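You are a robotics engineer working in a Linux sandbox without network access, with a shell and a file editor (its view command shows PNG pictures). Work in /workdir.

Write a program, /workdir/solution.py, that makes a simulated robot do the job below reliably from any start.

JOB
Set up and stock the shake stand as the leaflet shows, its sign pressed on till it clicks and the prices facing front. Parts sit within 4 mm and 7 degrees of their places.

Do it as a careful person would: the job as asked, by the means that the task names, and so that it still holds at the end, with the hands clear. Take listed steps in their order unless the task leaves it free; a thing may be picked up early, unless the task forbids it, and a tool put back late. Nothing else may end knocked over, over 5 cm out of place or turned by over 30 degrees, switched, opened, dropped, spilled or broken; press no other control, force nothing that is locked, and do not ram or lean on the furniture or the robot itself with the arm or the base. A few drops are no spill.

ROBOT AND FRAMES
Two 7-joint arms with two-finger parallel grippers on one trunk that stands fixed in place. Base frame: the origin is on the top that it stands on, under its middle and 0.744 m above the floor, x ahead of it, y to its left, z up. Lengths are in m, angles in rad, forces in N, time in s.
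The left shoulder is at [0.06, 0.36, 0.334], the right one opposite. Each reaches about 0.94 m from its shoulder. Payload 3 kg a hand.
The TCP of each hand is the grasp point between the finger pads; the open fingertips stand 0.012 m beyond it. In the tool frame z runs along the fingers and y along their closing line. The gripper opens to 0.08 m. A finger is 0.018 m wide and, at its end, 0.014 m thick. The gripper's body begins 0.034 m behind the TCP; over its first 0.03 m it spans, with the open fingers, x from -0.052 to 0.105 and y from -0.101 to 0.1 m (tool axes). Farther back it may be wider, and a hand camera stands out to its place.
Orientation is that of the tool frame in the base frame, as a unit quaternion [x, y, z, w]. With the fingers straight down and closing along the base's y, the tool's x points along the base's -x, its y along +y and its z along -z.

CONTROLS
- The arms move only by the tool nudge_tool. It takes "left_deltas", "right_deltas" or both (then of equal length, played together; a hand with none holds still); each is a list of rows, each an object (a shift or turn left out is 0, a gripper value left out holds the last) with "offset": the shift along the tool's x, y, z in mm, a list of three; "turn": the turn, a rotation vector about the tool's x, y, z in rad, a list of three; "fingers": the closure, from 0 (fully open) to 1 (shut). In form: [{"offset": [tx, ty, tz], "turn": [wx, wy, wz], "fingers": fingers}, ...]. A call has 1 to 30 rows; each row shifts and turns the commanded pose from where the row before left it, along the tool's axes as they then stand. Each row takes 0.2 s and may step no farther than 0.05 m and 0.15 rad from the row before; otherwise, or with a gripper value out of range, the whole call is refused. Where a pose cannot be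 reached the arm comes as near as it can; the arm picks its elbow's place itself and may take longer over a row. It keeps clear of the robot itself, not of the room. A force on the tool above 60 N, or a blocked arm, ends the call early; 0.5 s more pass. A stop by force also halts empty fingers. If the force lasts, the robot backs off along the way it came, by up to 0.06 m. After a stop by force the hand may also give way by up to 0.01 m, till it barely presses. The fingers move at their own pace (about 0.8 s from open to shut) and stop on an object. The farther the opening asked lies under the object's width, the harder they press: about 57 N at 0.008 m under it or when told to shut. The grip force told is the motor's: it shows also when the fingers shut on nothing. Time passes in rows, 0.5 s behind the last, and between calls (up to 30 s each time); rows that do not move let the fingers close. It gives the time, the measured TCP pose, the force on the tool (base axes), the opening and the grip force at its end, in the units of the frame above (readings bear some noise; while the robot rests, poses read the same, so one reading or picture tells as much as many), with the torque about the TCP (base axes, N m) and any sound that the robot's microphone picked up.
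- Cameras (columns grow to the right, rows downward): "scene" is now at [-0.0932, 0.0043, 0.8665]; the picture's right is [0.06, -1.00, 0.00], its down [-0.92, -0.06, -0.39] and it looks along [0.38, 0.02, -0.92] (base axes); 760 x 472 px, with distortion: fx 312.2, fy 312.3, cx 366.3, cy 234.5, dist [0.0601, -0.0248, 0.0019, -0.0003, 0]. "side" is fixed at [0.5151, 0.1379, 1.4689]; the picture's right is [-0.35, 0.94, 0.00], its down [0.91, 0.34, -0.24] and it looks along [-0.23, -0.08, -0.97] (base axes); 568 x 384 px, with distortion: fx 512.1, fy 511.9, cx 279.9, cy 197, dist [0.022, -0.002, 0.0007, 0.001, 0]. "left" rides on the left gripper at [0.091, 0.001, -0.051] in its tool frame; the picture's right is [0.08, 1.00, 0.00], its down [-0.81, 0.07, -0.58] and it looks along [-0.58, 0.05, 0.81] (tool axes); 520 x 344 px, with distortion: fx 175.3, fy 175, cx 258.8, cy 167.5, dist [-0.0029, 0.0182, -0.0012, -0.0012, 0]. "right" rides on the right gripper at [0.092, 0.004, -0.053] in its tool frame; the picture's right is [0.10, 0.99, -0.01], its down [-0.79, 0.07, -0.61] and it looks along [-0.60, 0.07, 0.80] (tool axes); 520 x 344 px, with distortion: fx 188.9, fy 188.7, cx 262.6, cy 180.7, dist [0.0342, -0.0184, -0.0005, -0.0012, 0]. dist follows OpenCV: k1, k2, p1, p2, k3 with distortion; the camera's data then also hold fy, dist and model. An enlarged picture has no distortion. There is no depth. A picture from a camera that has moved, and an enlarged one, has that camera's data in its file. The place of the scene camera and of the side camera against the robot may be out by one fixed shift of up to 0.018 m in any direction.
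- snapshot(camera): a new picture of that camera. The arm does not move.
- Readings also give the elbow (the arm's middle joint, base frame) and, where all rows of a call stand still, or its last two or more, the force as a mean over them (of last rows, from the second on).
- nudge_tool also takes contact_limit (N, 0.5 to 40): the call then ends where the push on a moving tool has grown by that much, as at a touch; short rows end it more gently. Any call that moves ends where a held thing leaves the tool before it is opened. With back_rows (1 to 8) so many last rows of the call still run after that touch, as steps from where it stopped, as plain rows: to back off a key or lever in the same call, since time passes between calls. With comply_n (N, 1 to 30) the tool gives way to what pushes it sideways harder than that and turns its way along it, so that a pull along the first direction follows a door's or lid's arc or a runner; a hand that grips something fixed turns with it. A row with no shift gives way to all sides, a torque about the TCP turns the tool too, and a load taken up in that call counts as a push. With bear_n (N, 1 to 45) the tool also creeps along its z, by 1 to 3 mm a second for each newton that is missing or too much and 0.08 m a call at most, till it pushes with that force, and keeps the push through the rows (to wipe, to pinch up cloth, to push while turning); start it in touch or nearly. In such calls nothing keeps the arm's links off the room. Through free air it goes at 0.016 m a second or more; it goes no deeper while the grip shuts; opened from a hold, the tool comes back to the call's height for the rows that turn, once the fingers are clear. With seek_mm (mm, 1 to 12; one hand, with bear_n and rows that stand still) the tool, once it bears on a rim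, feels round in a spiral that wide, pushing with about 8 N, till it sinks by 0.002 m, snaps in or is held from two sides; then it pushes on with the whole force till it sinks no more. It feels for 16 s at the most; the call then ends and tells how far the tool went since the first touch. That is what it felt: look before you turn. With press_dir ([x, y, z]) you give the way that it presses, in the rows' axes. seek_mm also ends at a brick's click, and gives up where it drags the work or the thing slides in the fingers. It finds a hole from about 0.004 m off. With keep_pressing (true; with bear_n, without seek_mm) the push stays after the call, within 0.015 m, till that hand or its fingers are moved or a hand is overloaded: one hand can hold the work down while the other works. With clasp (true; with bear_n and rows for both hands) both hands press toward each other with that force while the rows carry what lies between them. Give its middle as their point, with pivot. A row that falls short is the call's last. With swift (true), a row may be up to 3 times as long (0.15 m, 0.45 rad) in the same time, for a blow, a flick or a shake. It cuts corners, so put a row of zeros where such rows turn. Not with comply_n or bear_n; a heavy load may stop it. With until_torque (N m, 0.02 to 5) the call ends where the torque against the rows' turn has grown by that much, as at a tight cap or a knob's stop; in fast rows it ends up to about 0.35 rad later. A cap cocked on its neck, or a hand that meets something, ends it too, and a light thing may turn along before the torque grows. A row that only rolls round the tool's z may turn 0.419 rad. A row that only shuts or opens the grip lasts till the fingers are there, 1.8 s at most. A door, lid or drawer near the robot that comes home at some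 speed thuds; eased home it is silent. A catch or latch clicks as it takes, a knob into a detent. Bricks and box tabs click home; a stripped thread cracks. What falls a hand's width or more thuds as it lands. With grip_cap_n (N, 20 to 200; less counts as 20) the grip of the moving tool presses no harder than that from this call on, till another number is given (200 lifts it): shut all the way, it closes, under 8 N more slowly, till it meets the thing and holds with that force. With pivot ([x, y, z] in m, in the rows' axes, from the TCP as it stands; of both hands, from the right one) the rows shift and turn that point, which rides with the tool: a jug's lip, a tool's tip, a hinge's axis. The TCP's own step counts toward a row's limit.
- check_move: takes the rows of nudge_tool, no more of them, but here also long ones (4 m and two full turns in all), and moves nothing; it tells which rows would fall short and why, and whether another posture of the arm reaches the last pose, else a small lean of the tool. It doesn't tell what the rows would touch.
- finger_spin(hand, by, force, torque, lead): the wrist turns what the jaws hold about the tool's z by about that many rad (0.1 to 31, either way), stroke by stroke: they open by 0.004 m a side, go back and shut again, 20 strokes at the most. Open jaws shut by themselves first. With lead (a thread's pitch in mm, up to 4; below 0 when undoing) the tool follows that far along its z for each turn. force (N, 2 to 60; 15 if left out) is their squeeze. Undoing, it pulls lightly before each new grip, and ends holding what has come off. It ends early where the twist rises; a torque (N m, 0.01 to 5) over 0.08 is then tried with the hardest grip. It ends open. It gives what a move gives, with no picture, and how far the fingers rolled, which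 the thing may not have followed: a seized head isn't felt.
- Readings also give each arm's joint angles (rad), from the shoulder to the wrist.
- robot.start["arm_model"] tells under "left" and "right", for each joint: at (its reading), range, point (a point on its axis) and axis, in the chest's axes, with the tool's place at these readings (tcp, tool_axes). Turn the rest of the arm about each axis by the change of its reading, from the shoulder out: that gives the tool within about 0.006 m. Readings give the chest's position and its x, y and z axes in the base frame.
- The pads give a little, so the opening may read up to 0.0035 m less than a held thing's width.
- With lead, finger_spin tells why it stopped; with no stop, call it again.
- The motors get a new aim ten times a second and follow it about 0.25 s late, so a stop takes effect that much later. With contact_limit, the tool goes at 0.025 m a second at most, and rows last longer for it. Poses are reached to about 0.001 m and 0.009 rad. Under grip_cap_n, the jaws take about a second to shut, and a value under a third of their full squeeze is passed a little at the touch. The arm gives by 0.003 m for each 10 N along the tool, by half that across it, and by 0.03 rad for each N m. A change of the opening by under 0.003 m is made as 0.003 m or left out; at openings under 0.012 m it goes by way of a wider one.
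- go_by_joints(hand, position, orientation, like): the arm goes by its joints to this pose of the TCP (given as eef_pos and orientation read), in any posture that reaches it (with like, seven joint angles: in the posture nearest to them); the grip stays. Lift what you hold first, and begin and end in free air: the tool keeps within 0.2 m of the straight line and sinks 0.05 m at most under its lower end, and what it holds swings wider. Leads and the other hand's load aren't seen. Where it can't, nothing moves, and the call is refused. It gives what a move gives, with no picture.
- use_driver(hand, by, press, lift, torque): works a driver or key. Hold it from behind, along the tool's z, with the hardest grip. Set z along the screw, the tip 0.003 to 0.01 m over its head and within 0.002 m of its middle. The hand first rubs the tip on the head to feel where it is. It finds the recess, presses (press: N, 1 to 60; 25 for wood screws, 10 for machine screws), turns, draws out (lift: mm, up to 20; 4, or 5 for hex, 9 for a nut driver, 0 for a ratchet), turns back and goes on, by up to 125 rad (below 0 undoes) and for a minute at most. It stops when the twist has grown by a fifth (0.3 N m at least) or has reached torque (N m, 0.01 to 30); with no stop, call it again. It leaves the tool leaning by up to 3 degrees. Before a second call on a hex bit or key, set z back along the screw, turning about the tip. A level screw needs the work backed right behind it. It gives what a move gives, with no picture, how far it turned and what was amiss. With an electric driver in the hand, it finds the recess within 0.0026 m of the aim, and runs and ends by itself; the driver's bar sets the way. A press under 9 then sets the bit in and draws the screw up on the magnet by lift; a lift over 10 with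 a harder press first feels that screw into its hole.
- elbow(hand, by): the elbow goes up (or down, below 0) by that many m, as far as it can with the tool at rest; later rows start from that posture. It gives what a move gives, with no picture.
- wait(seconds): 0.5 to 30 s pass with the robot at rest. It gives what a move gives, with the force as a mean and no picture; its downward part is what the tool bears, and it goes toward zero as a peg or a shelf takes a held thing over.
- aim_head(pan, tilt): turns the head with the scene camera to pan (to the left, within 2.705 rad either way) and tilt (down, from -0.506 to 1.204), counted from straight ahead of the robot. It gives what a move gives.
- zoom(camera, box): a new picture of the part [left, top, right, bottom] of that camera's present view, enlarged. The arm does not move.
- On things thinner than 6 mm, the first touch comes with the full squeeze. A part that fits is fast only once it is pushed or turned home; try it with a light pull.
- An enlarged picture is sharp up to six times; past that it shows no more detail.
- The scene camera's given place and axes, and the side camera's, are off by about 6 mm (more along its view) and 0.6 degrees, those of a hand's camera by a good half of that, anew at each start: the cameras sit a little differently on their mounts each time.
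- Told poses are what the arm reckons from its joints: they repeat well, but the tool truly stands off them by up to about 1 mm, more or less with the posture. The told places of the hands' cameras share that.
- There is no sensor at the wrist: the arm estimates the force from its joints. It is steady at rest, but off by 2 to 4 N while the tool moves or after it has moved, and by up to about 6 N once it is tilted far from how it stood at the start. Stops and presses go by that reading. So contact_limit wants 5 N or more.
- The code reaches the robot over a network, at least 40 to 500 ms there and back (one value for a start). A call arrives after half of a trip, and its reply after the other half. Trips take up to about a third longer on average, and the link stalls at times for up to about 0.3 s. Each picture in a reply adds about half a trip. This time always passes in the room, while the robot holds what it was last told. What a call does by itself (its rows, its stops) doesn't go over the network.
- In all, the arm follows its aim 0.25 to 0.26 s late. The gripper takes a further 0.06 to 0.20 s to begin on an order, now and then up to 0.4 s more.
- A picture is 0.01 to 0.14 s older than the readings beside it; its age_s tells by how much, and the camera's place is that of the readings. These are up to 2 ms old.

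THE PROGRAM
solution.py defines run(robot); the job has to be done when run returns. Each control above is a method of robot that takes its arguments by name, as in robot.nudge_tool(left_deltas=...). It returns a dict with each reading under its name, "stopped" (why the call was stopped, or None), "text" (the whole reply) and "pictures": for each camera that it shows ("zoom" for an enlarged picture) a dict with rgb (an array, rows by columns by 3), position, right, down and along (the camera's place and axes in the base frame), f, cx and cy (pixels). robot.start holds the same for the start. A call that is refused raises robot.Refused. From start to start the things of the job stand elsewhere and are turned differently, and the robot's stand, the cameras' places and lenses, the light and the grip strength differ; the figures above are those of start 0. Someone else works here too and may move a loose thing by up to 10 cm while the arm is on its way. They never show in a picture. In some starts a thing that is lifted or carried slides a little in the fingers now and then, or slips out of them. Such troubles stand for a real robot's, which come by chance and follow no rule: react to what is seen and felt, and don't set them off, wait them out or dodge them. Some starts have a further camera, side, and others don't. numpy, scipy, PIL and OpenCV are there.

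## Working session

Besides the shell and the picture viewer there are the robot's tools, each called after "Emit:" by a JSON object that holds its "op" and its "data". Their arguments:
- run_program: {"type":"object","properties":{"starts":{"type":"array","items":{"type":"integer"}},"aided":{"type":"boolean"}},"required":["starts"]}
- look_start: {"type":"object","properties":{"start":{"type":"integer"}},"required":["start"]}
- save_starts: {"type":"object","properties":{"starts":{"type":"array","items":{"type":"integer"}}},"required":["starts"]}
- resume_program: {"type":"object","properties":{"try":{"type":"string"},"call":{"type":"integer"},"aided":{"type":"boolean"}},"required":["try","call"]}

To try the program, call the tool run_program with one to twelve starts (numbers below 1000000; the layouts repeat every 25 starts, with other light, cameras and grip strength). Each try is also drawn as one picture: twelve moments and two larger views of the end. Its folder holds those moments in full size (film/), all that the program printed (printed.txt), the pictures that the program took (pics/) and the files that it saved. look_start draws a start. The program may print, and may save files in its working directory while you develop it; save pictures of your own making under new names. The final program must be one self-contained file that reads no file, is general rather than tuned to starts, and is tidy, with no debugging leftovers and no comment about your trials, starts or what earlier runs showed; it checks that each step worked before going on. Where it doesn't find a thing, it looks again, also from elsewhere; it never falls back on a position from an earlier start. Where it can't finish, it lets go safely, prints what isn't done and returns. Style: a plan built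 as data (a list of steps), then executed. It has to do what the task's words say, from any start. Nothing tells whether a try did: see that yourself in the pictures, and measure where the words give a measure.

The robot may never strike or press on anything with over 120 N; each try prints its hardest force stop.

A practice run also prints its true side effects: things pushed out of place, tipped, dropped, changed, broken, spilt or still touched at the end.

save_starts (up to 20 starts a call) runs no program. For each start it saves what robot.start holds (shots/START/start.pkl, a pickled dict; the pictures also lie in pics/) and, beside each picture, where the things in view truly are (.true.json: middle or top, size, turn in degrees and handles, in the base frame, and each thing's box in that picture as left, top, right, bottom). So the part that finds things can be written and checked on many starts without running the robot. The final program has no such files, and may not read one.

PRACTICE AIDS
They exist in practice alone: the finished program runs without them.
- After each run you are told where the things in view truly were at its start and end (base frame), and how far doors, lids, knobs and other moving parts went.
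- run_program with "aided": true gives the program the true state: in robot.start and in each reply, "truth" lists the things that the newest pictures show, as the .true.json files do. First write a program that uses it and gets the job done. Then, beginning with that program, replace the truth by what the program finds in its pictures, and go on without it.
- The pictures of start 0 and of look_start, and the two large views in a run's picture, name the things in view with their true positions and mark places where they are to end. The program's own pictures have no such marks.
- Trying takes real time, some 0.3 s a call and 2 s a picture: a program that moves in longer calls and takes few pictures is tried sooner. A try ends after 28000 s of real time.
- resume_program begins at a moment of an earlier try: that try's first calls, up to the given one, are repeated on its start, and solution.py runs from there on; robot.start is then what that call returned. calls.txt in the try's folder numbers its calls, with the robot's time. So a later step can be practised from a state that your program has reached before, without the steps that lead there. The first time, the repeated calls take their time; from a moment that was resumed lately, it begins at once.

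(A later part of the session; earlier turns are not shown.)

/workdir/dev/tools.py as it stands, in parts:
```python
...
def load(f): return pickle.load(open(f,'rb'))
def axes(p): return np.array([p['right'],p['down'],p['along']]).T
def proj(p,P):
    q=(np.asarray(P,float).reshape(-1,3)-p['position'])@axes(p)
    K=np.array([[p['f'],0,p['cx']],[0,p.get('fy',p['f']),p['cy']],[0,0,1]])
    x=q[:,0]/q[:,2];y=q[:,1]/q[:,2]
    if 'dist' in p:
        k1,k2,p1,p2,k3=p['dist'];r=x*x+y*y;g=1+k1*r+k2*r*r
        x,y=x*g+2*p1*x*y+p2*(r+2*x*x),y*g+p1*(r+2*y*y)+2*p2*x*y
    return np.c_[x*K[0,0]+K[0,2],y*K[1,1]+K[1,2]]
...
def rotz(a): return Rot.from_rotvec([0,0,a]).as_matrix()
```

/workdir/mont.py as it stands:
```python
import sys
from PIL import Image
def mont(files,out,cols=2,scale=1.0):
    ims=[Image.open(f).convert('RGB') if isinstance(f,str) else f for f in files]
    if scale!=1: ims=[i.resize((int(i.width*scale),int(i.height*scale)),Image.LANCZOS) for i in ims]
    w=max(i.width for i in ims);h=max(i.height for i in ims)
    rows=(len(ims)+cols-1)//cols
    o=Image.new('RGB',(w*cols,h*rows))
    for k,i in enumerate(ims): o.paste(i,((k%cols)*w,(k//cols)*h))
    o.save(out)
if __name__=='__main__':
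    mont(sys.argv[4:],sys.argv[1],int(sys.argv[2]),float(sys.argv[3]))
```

View /workdir/v/a.png

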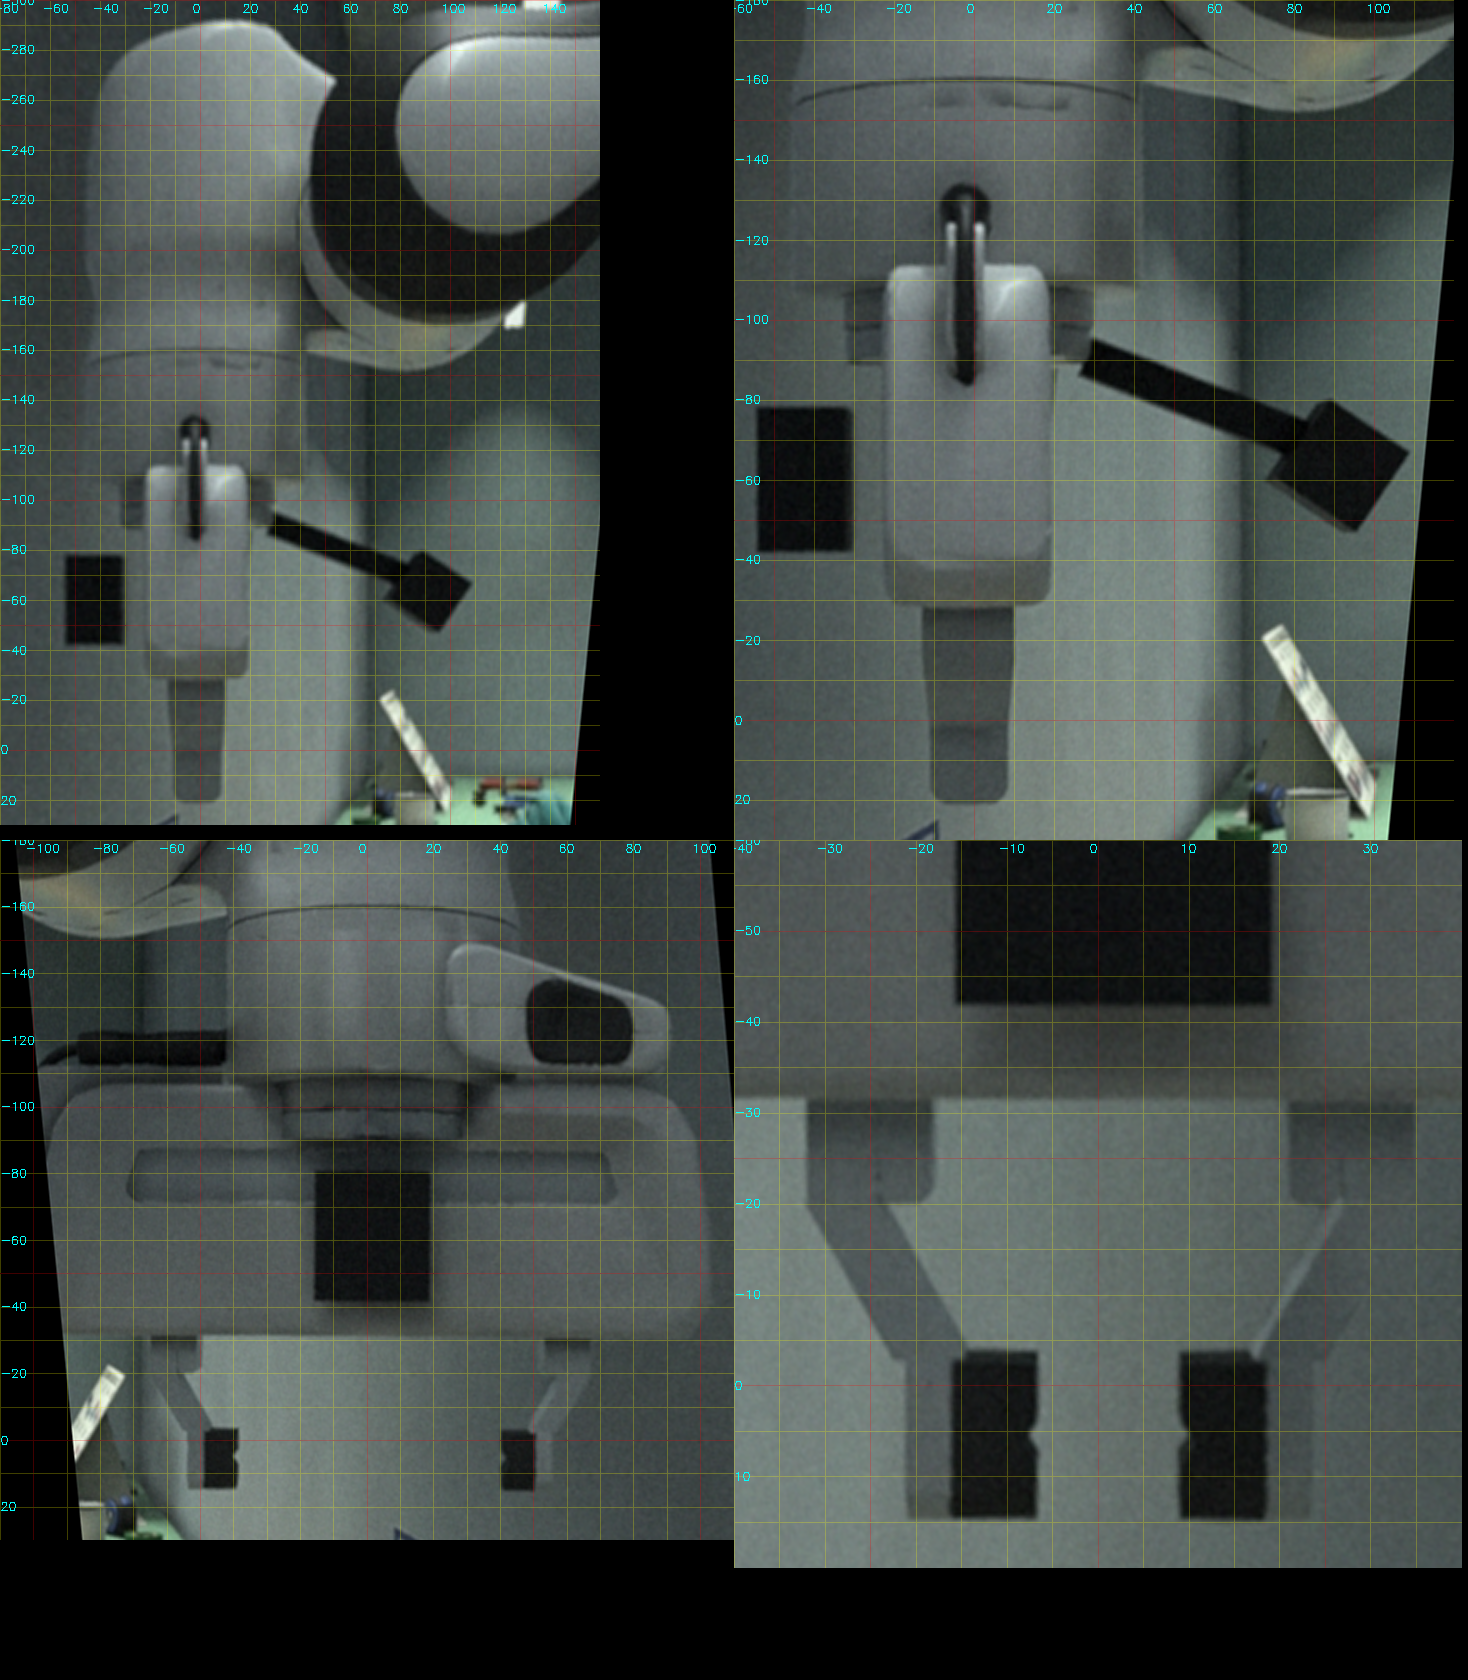

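View /workdir/v/b.png

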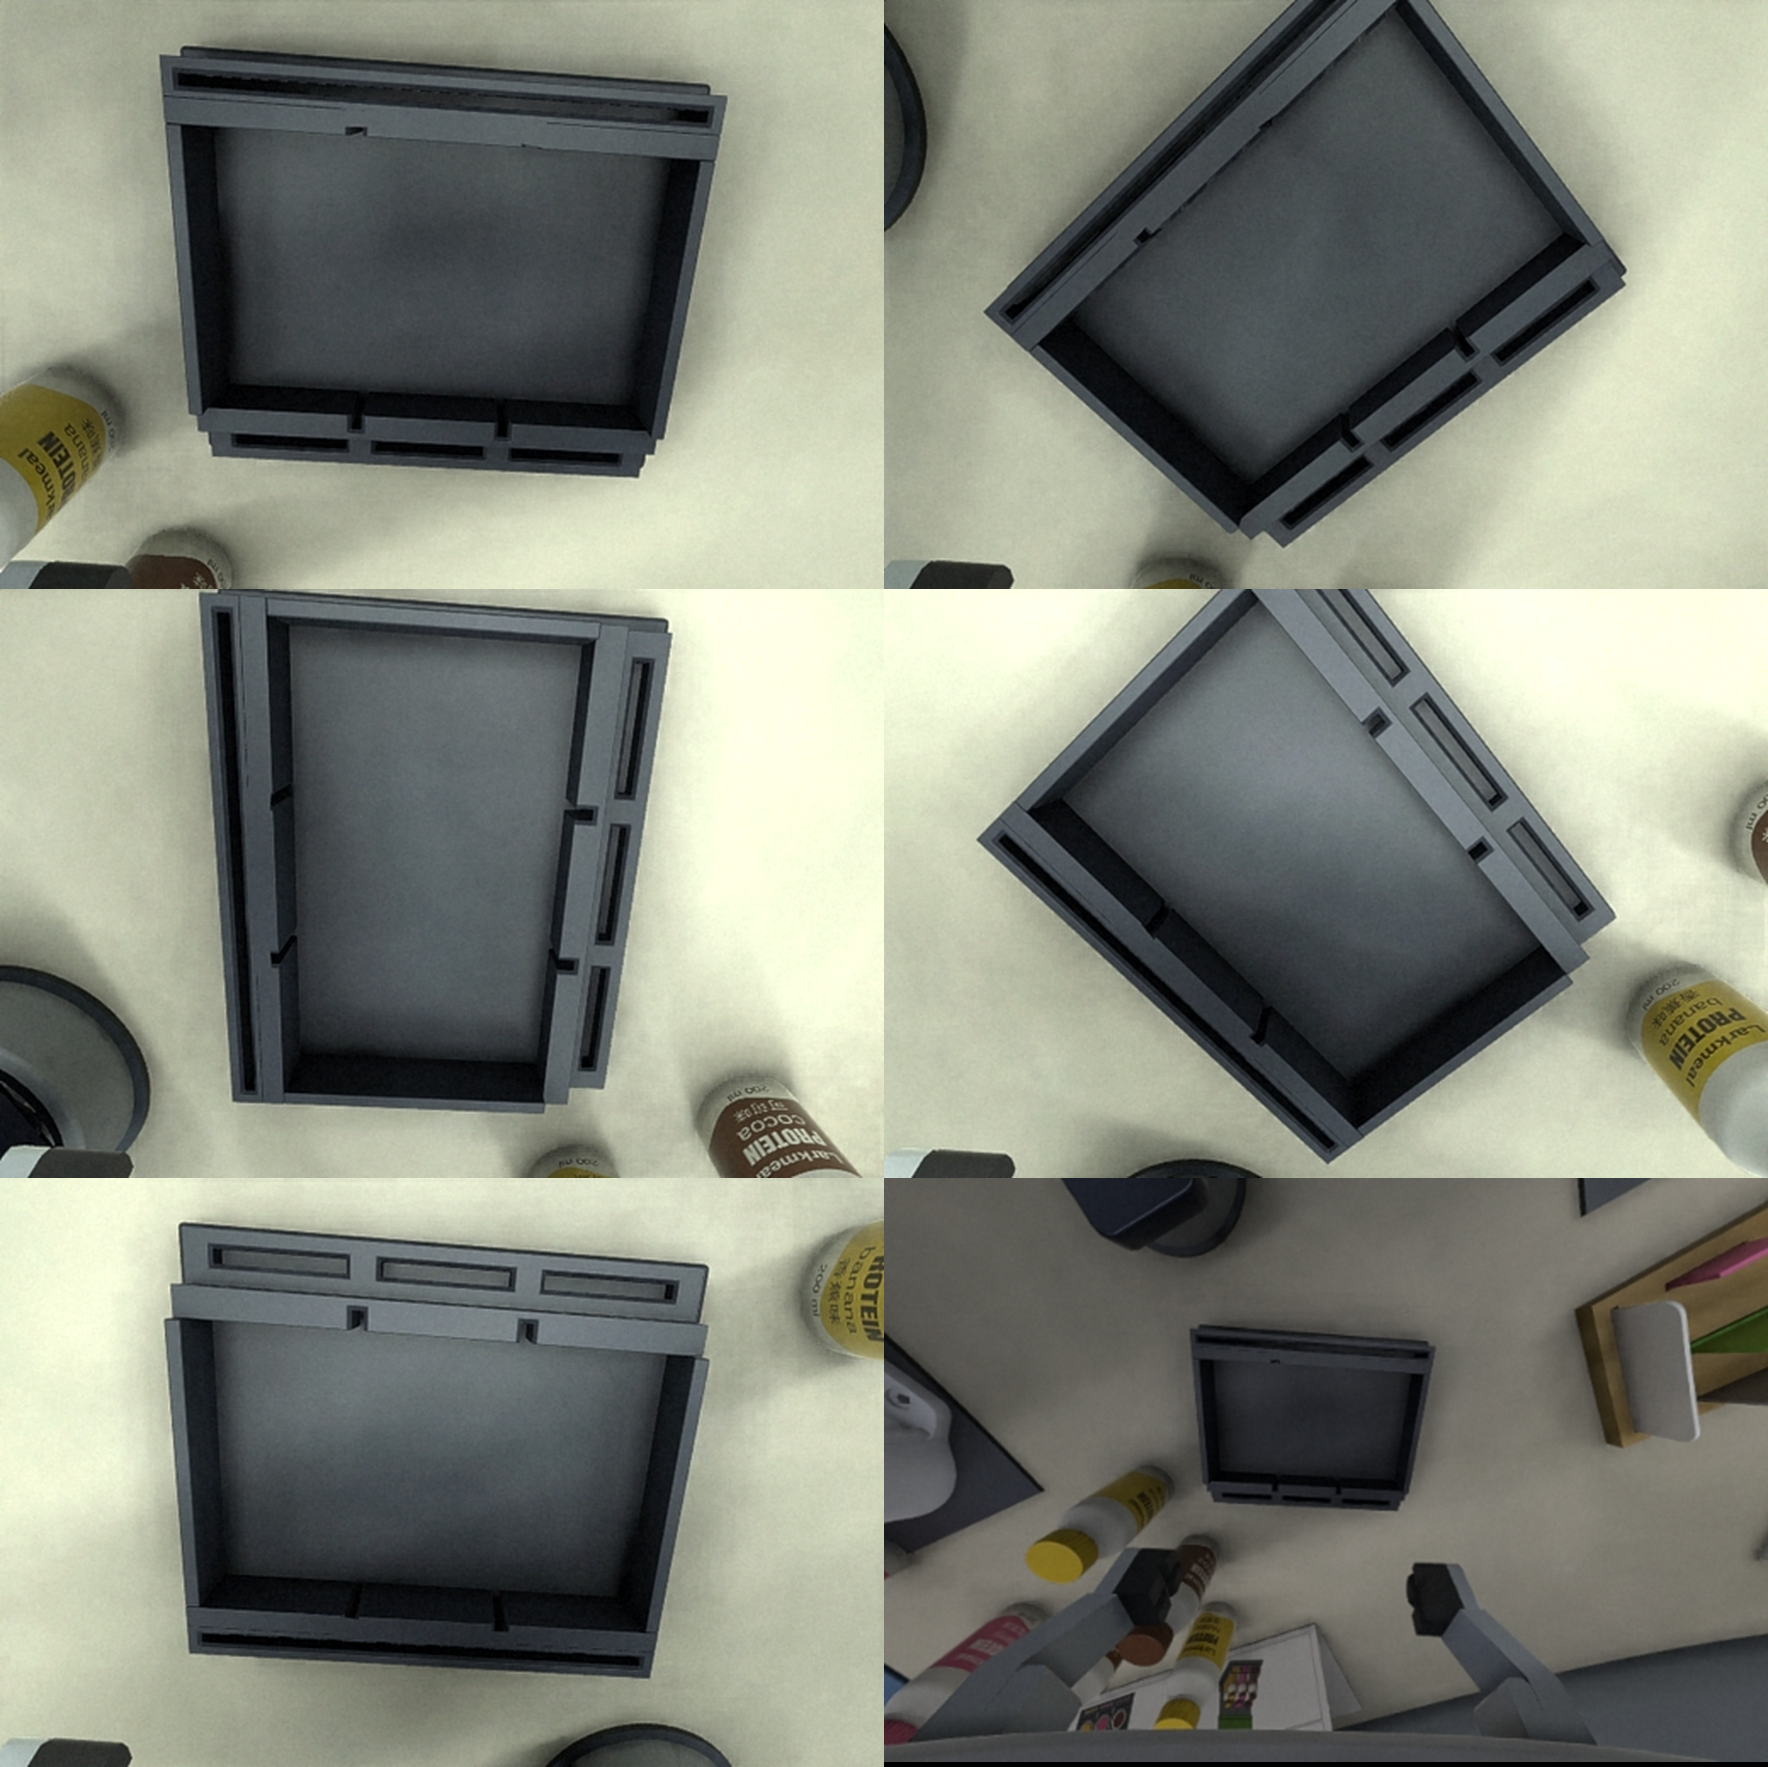

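```bash
cd /workdir; python3 - <<'E'
import sys; sys.path.insert(0,'dev')
from tools import *
from scipy.optimize import least_squares
from mont import mont
d='runs/004_start0/'
pics=[load(d+'base%d.pkl'%k) for k in range(5)]
off=[(0,0),(884,0),(0,589),(884,589),(0,1178)]
obs={
'backL':{0:(160,56),1:(984,312),2:(233,1101),3:(1328,1163),4:(650,1677)},
'backR':{0:(728,97),2:(200,594),3:(977,839),4:(189,1652)},
'inbackL':{0:(182,124),1:(1040,344),2:(284,1092),3:(1358,1127),4:(645,1631)},
'inbackR':{0:(697,159),2:(268,616),3:(1030,809),4:(199,1606)},
'sideL':{0:(189,414),1:(1236,529),2:(544,1113),3:(1572,981),4:(709,1360)},
'sideR':{0:(664,438),3:(1252,590),4:(165,1319)},
'fwallL':{0:(197,430),1:(1250,539),2:(568,1103),3:(1589,957),4:(708,1324)},
'fwallR':{0:(654,454),4:(172,1284)},
'railL':{0:(210,447),1:(1282,546),2:(604,1088),3:(1615,917),4:(708,1272)},
'railR':{0:(645,468),1:(1625,285),2:(672,633),4:(179,1228)},
'notchFL':{0:(357,431),1:(1355,445),2:(579,966),3:(1487,844),4:(529,1319)},
'notchFR':{0:(502,438),1:(1472,354),2:(598,816),3:(1385,715),4:(356,1307)},
'floorFL':{0:(232,385),1:(1252,481),2:(537,1063),3:(1537,947),4:(664,1355)},
'floorBL':{2:(299,1060),3:(1351,1079),4:(617,1597)},
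'floorBR':{3:(1066,801),4:(234,1576)},
'tickL_fl':{1:(1288,529),2:(595,1073),3:(1595,908),4:(678,1280)},
'tickM_fl':{1:(1391,452),2:(614,946),3:(1507,802),4:(517,1268)},
'tickM_fr':{1:(1480,380),2:(631,823),3:(1424,693),4:(377,1257)},
'tickM_br':{2:(609,821),3:(1408,705),4:(379,1282)},
}
names=list(obs)
def res(x):
    r=[]
    for i,n in enumerate(names):
        for k,uv in obs[n].items():
            p=dict(pics[k]);A=axes(p);p['position']=p['position']+A@x[:3];A=A@Rot.from_rotvec(x[3:6]).as_matrix()
            p['right'],p['down'],p['along']=A.T
            r+=list(proj(p,x[6+3*i:9+3*i])[0]-((np.array(uv)-off[k])/1.7))
    return np.r_[r,x[:3]/0.003,x[3:6]/0.005]
x=np.r_[np.zeros(6),np.tile([0.211,0.008,0.02],len(names))]
s=least_squares(res,x,loss='soft_l1');x=s.x
print(x[:6],np.std(s.fun))
P=x[6:].reshape(-1,3)
dx=P[1]-P[0]+P[9]-P[8];yaw=np.arctan2(dx[1],dx[0]);print(np.degrees(yaw))
for n,p in zip(names,P): print(n,np.round(rotz(yaw).T@(p-[0.211,0.008,-0.004])/0.945*1000,1))
ims=[Image.fromarray(np.clip(np.array(Image.open(d+'base%d_%d.png'%k))*2.5,0,255).astype(np.uint8)) for k in [(4,0),(4,2),(0,2),(2,0),(2,3),(3,0)]]
mont(ims,'v/b.png',2,1.7)
E
```

```text
[0.00106988 0.00036166 0.00014639 0.00119581 0.00291213 0.00130876] 1.3782313598281855
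60.82483690899601
backL [-95.3  79.6  41.9]
backR [95.1 79.2 42.3]
inbackL [-90.1  58.3  41.2]
inbackR [89.9 58.3 39.9]
sideL [-95.2 -50.8  41.2]
sideR [ 93.4 -50.7  42.7]
fwallL [-96.2 -62.3  32.3]
fwallR [ 94.7 -62.1  33.7]
railL [-97.9 -81.1  15.4]
railR [ 95.1 -80.7  21.3]
notchFL [-31.  -59.1  32. ]
notchFR [ 30.4 -59.2  32.2]
floorFL [-86.8 -49.   14.2]
floorBL [-85.   57.   12.9]
floorBR [88.9 61.9  0. ]
tickL_fl [-87.2 -76.5  18.1]
tickM_fl [-25.8 -75.9  20.9]
tickM_fr [ 25.4 -76.2  18.4]
tickM_br [ 25.4 -68.3  15.1]
```

View /workdir/v/b.png

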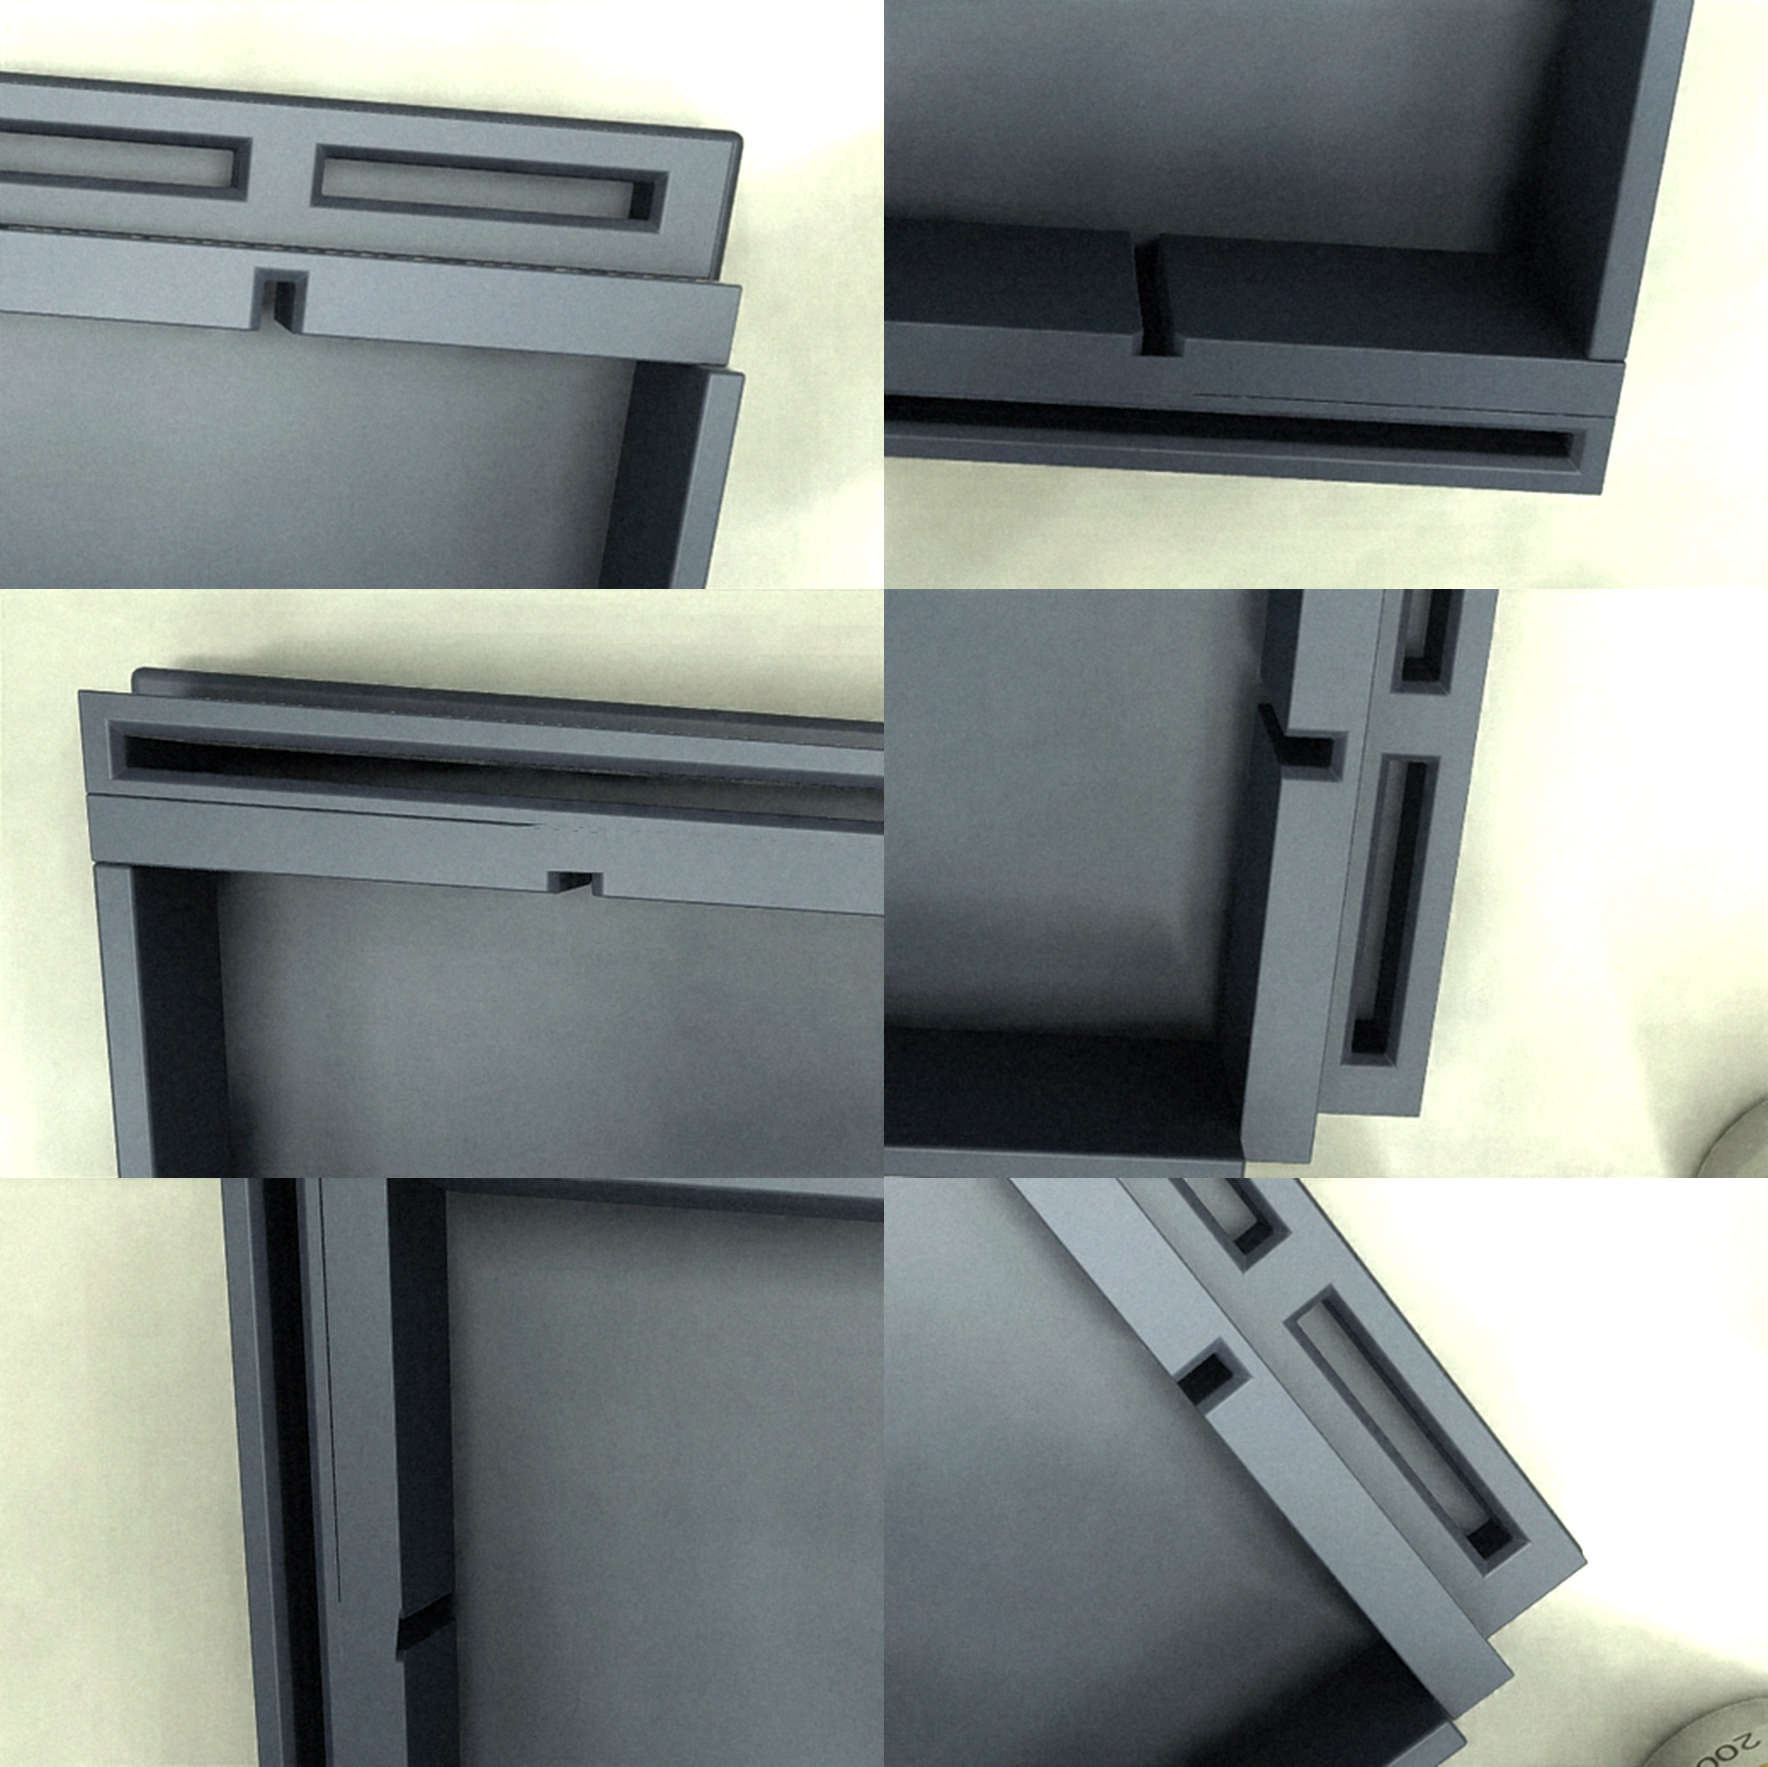

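Emit:
{"op": "save_starts", "data": {"starts": [25,26,27,28,29,30,31,32,33,34,35,36,50,55,57,58,61,75,82,86]}}

```text
shots/25: start.pkl, pics/000_scene.true.json, pics/000_right.true.json, pics/000_left.true.json, pics/000_side.true.json
shots/26: start.pkl, pics/000_scene.true.json, pics/000_right.true.json, pics/000_left.true.json, pics/000_side.true.json
shots/27: start.pkl, pics/000_scene.true.json, pics/000_right.true.json, pics/000_left.true.json, pics/000_side.true.json
shots/28: start.pkl, pics/000_scene.true.json, pics/000_right.true.json, pics/000_left.true.json, pics/000_side.true.json
shots/29: start.pkl, pics/000_scene.true.json, pics/000_right.true.json, pics/000_left.true.json, pics/000_side.true.json
shots/30: start.pkl, pics/000_scene.true.json, pics/000_right.true.json, pics/000_left.true.json, pics/000_side.true.json
shots/31: start.pkl, pics/000_scene.true.json, pics/000_right.true.json, pics/000_left.true.json, pics/000_side.true.json
shots/32: start.pkl, pics/000_scene.true.json, pics/000_right.true.json, pics/000_left.true.json, pics/000_side.true.json
shots/33: start.pkl, pics/000_scene.true.json, pics/000_right.true.json, pics/000_left.true.json, pics/000_side.true.json
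shots/34: start.pkl, pics/000_scene.true.json, pics/000_right.true.json, pics/000_left.true.json, pics/000_side.true.json
shots/35: start.pkl, pics/000_scene.true.json, pics/000_right.true.json, pics/000_left.true.json, pics/000_side.true.json
shots/36: start.pkl, pics/000_scene.true.json, pics/000_right.true.json, pics/000_left.true.json, pics/000_side.true.json
shots/50: start.pkl, pics/000_scene.true.json, pics/000_right.true.json, pics/000_left.true.json, pics/000_side.true.json
shots/55: start.pkl, pics/000_scene.true.json, pics/000_right.true.json, pics/000_left.true.json, pics/000_side.true.json
shots/57: start.pkl, pics/000_scene.true.json, pics/000_right.true.json, pics/000_left.true.json, pics/000_side.true.json
shots/58: start.pkl, pics/000_scene.true.json, pics/000_right.true.json, pics/000_left.true.json, pics/000_side.true.json
shots/61: start.pkl, pics/000_scene.true.json, pics/000_right.true.json, pics/000_left.true.json, pics/000_side.true.json
shots/75: start.pkl, pics/000_scene.true.json, pics/000_right.true.json, pics/000_left.true.json, pics/000_side.true.json
shots/82: start.pkl, pics/000_scene.true.json, pics/000_right.true.json, pics/000_left.true.json, pics/000_side.true.json
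shots/86: start.pkl, pics/000_scene.true.json, pics/000_right.true.json, pics/000_left.true.json, pics/000_side.true.json
```

```bash
cd /workdir; cat >> dev/tools.py <<'E'
import json,glob
def truth(s):
    th={}
    for f in glob.glob(f'/workdir/shots/{s}/pics/*.true.json'):
        for t in json.load(open(f))['things']:
            if 'size' in t: th[(t['name'],tuple(t['centre']))]=t
    out={}
    for k in sorted(th): out.setdefault(k[0].split()[-1],[]).append(th[k])
    return out
E
python3 - <<'E'
import sys,os; sys.path.insert(0,'dev')
from tools import *
for s in sorted(map(int,os.listdir('shots')),key=lambda s:(s%25,s)):
    t=truth(s);st=load(f'shots/{s}/start.pkl')
    f=lambda n:' '.join('(%d,%d,%d)'%(x['centre'][0]*1000,x['centre'][1]*1000,x['yaw']) for x in t.get(n,[]))
    print(s,'side' in st['pictures'],t['base'][0]['size'][0],t['base'][0]['foot_top_z'][0],'B',f('base'),'S',f('sign'),'T',f('ticket'),'L',f('leaflet'),[x['yaw'] for x in t.get('divider',[])+t.get('panel',[])])
E
python3 mont.py v/a.png 2 1 shots/{25,50,30,32,36,61}/pics/000_scene.png
```

```text
0 True 0.189 -0.004 B (211,8,61) S (280,396,95) T (218,462,95) (224,392,95) (229,321,95) L (515,-300,-94) [95.0, 95.0, -85.0]
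25 True 0.189 -0.004 B (211,8,61) S (280,396,95) T (218,462,95) (224,392,95) (229,321,95) L (515,-300,-94) [95.0, 95.0, -85.0]
50 True 0.189 -0.004 B (211,8,61) S (280,396,95) T (218,462,95) (224,392,95) (229,321,95) L (515,-300,-94) [95.0, 95.0, -85.0]
75 True 0.189 -0.004 B (211,8,61) S (280,396,95) T (218,462,95) (224,392,95) (229,321,95) L (515,-300,-94) [95.0, 95.0, -85.0]
1 True 0.2 -0.001 B (378,145,-81) S (289,444,77) T (214,384,77) (231,457,77) (247,530,77) L (599,-169,-89) [77.0, 77.0, -103.0]
26 True 0.2 -0.001 B (378,145,-81) S (289,444,77) T (214,384,77) (231,457,77) (247,530,77) L (599,-169,-89) [77.0, 77.0, -103.0]
2 True 0.199 -0.01 B (374,146,-8) S (428,451,125) T (336,477,125) (379,416,125) (422,355,125) L (649,-168,-89) [125.0, 125.0, -55.0]
27 True 0.199 -0.01 B (374,146,-8) S (428,451,125) T (336,477,125) (379,416,125) (422,355,125) L (649,-168,-89) [125.0, 125.0, -55.0]
3 True 0.198 -0.009 B (400,125,0) S (329,402,93) T (266,472,93) (270,398,93) (274,324,93) L (628,-252,-91) [93.0, 93.0, -87.0]
28 True 0.198 -0.009 B (400,125,0) S (329,402,93) T (266,472,93) (270,398,93) (274,324,93) L (628,-252,-91) [93.0, 93.0, -87.0]
4 True 0.203 -0.007 B (184,41,-91) S (264,366,74) T (184,310,74) (206,383,74) (227,456,74) L (631,-230,-89) [74.0, 74.0, -106.0]
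29 True 0.203 -0.007 B (184,41,-91) S (264,366,74) T (184,310,74) (206,383,74) (227,456,74) L (631,-230,-89) [74.0, 74.0, -106.0]
5 True 0.185 -0.002 B (392,-178,106) S (463,129,110) T (387,174,110) (411,109,110) (435,44,110) L (630,-555,-90) [110.0, 110.0, -70.0]
30 True 0.185 -0.002 B (392,-178,106) S (463,129,110) T (387,174,110) (411,109,110) (435,44,110) L (630,-555,-90) [110.0, 110.0, -70.0]
55 True 0.185 -0.002 B (392,-178,106) S (463,129,110) T (387,174,110) (411,109,110) (435,44,110) L (630,-555,-90) [110.0, 110.0, -70.0]
6 True 0.205 -0.008 B (385,128,139) S (402,451,60) T (310,415,60) (349,482,60) (387,548,60) L (598,-243,-99) [60.0, 60.0, -120.0]
31 True 0.205 -0.008 B (385,128,139) S (402,451,60) T (310,415,60) (349,482,60) (387,548,60) L (598,-243,-99) [60.0, 60.0, -120.0]
7 True 0.212 -0.003 B (289,181,-88) S (246,520,98) T (172,589,98) (183,511,98) (194,432,98) L  [98.0, 98.0, -82.0]
32 True 0.212 -0.003 B (289,181,-88) S (246,520,98) T (172,589,98) (183,511,98) (194,432,98) L  [98.0, 98.0, -82.0]
57 True 0.212 -0.003 B (289,181,-88) S (246,520,98) T (172,589,98) (183,511,98) L (602,-161,-85) [98.0, 98.0, -82.0]
82 True 0.212 -0.003 B (289,181,-88) S (246,520,98) T (172,589,98) (183,511,98) (194,432,98) L  [98.0, 98.0, -82.0]
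8 True 0.192 -0.005 B (372,88,111) S (277,371,91) T (219,443,91) (220,370,91) (221,298,-89) L (629,-128,-84) [91.0, 91.0, -89.0]
33 True 0.192 -0.005 B (372,88,111) S (277,371,91) T (219,443,91) (220,370,91) (221,298,-89) L (629,-128,-84) [91.0, 91.0, -89.0]
58 True 0.192 -0.005 B (372,87,111) S (278,371,91) T (219,442,91) (220,370,91) (221,298,-89) L (629,-128,-84) [91.0, 91.0, -89.0]
9 True 0.194 -0.009 B (281,98,-125) S (311,389,91) T (252,461,91) (253,388,91) (254,315,91) L (609,-273,-92) [91.0, 91.0, -89.0]
34 True 0.194 -0.009 B (281,98,-125) S (311,389,91) T (252,461,91) (253,388,91) (254,315,91) L (609,-273,-92) [91.0, 91.0, -89.0]
10 True 0.205 -0.005 B (321,131,97) S (291,418,85) T (223,347,85) (230,424,85) (237,501,85) L (656,-220,-86) [85.0, 85.0, -95.0]
35 True 0.205 -0.005 B (321,131,97) S (291,418,85) T (223,347,85) (230,424,85) (237,501,85) L (656,-220,-86) [85.0, 85.0, -95.0]
11 True 0.209 -0.002 B (321,10,-76) S (244,335,82) T (171,267,82) (182,344,82) (193,422,82) L (670,-233,-88) [82.0, 82.0, -98.0]
36 True 0.209 -0.002 B (321,10,-76) S (244,335,82) T (171,266,82) (182,344,82) (194,422,82) L (669,-233,-88) [82.0, 82.0, -98.0]
61 True 0.209 -0.002 B (321,10,-76) S (244,335,82) T (171,266,82) (182,344,82) (194,422,82) L (669,-233,-88) [82.0, 82.0, -98.0]
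86 True 0.209 -0.002 B (321,10,-76) S (244,335,82) T (171,267,82) (182,344,82) (193,422,82) L (670,-233,-88) [82.0, 82.0, -98.0]
```

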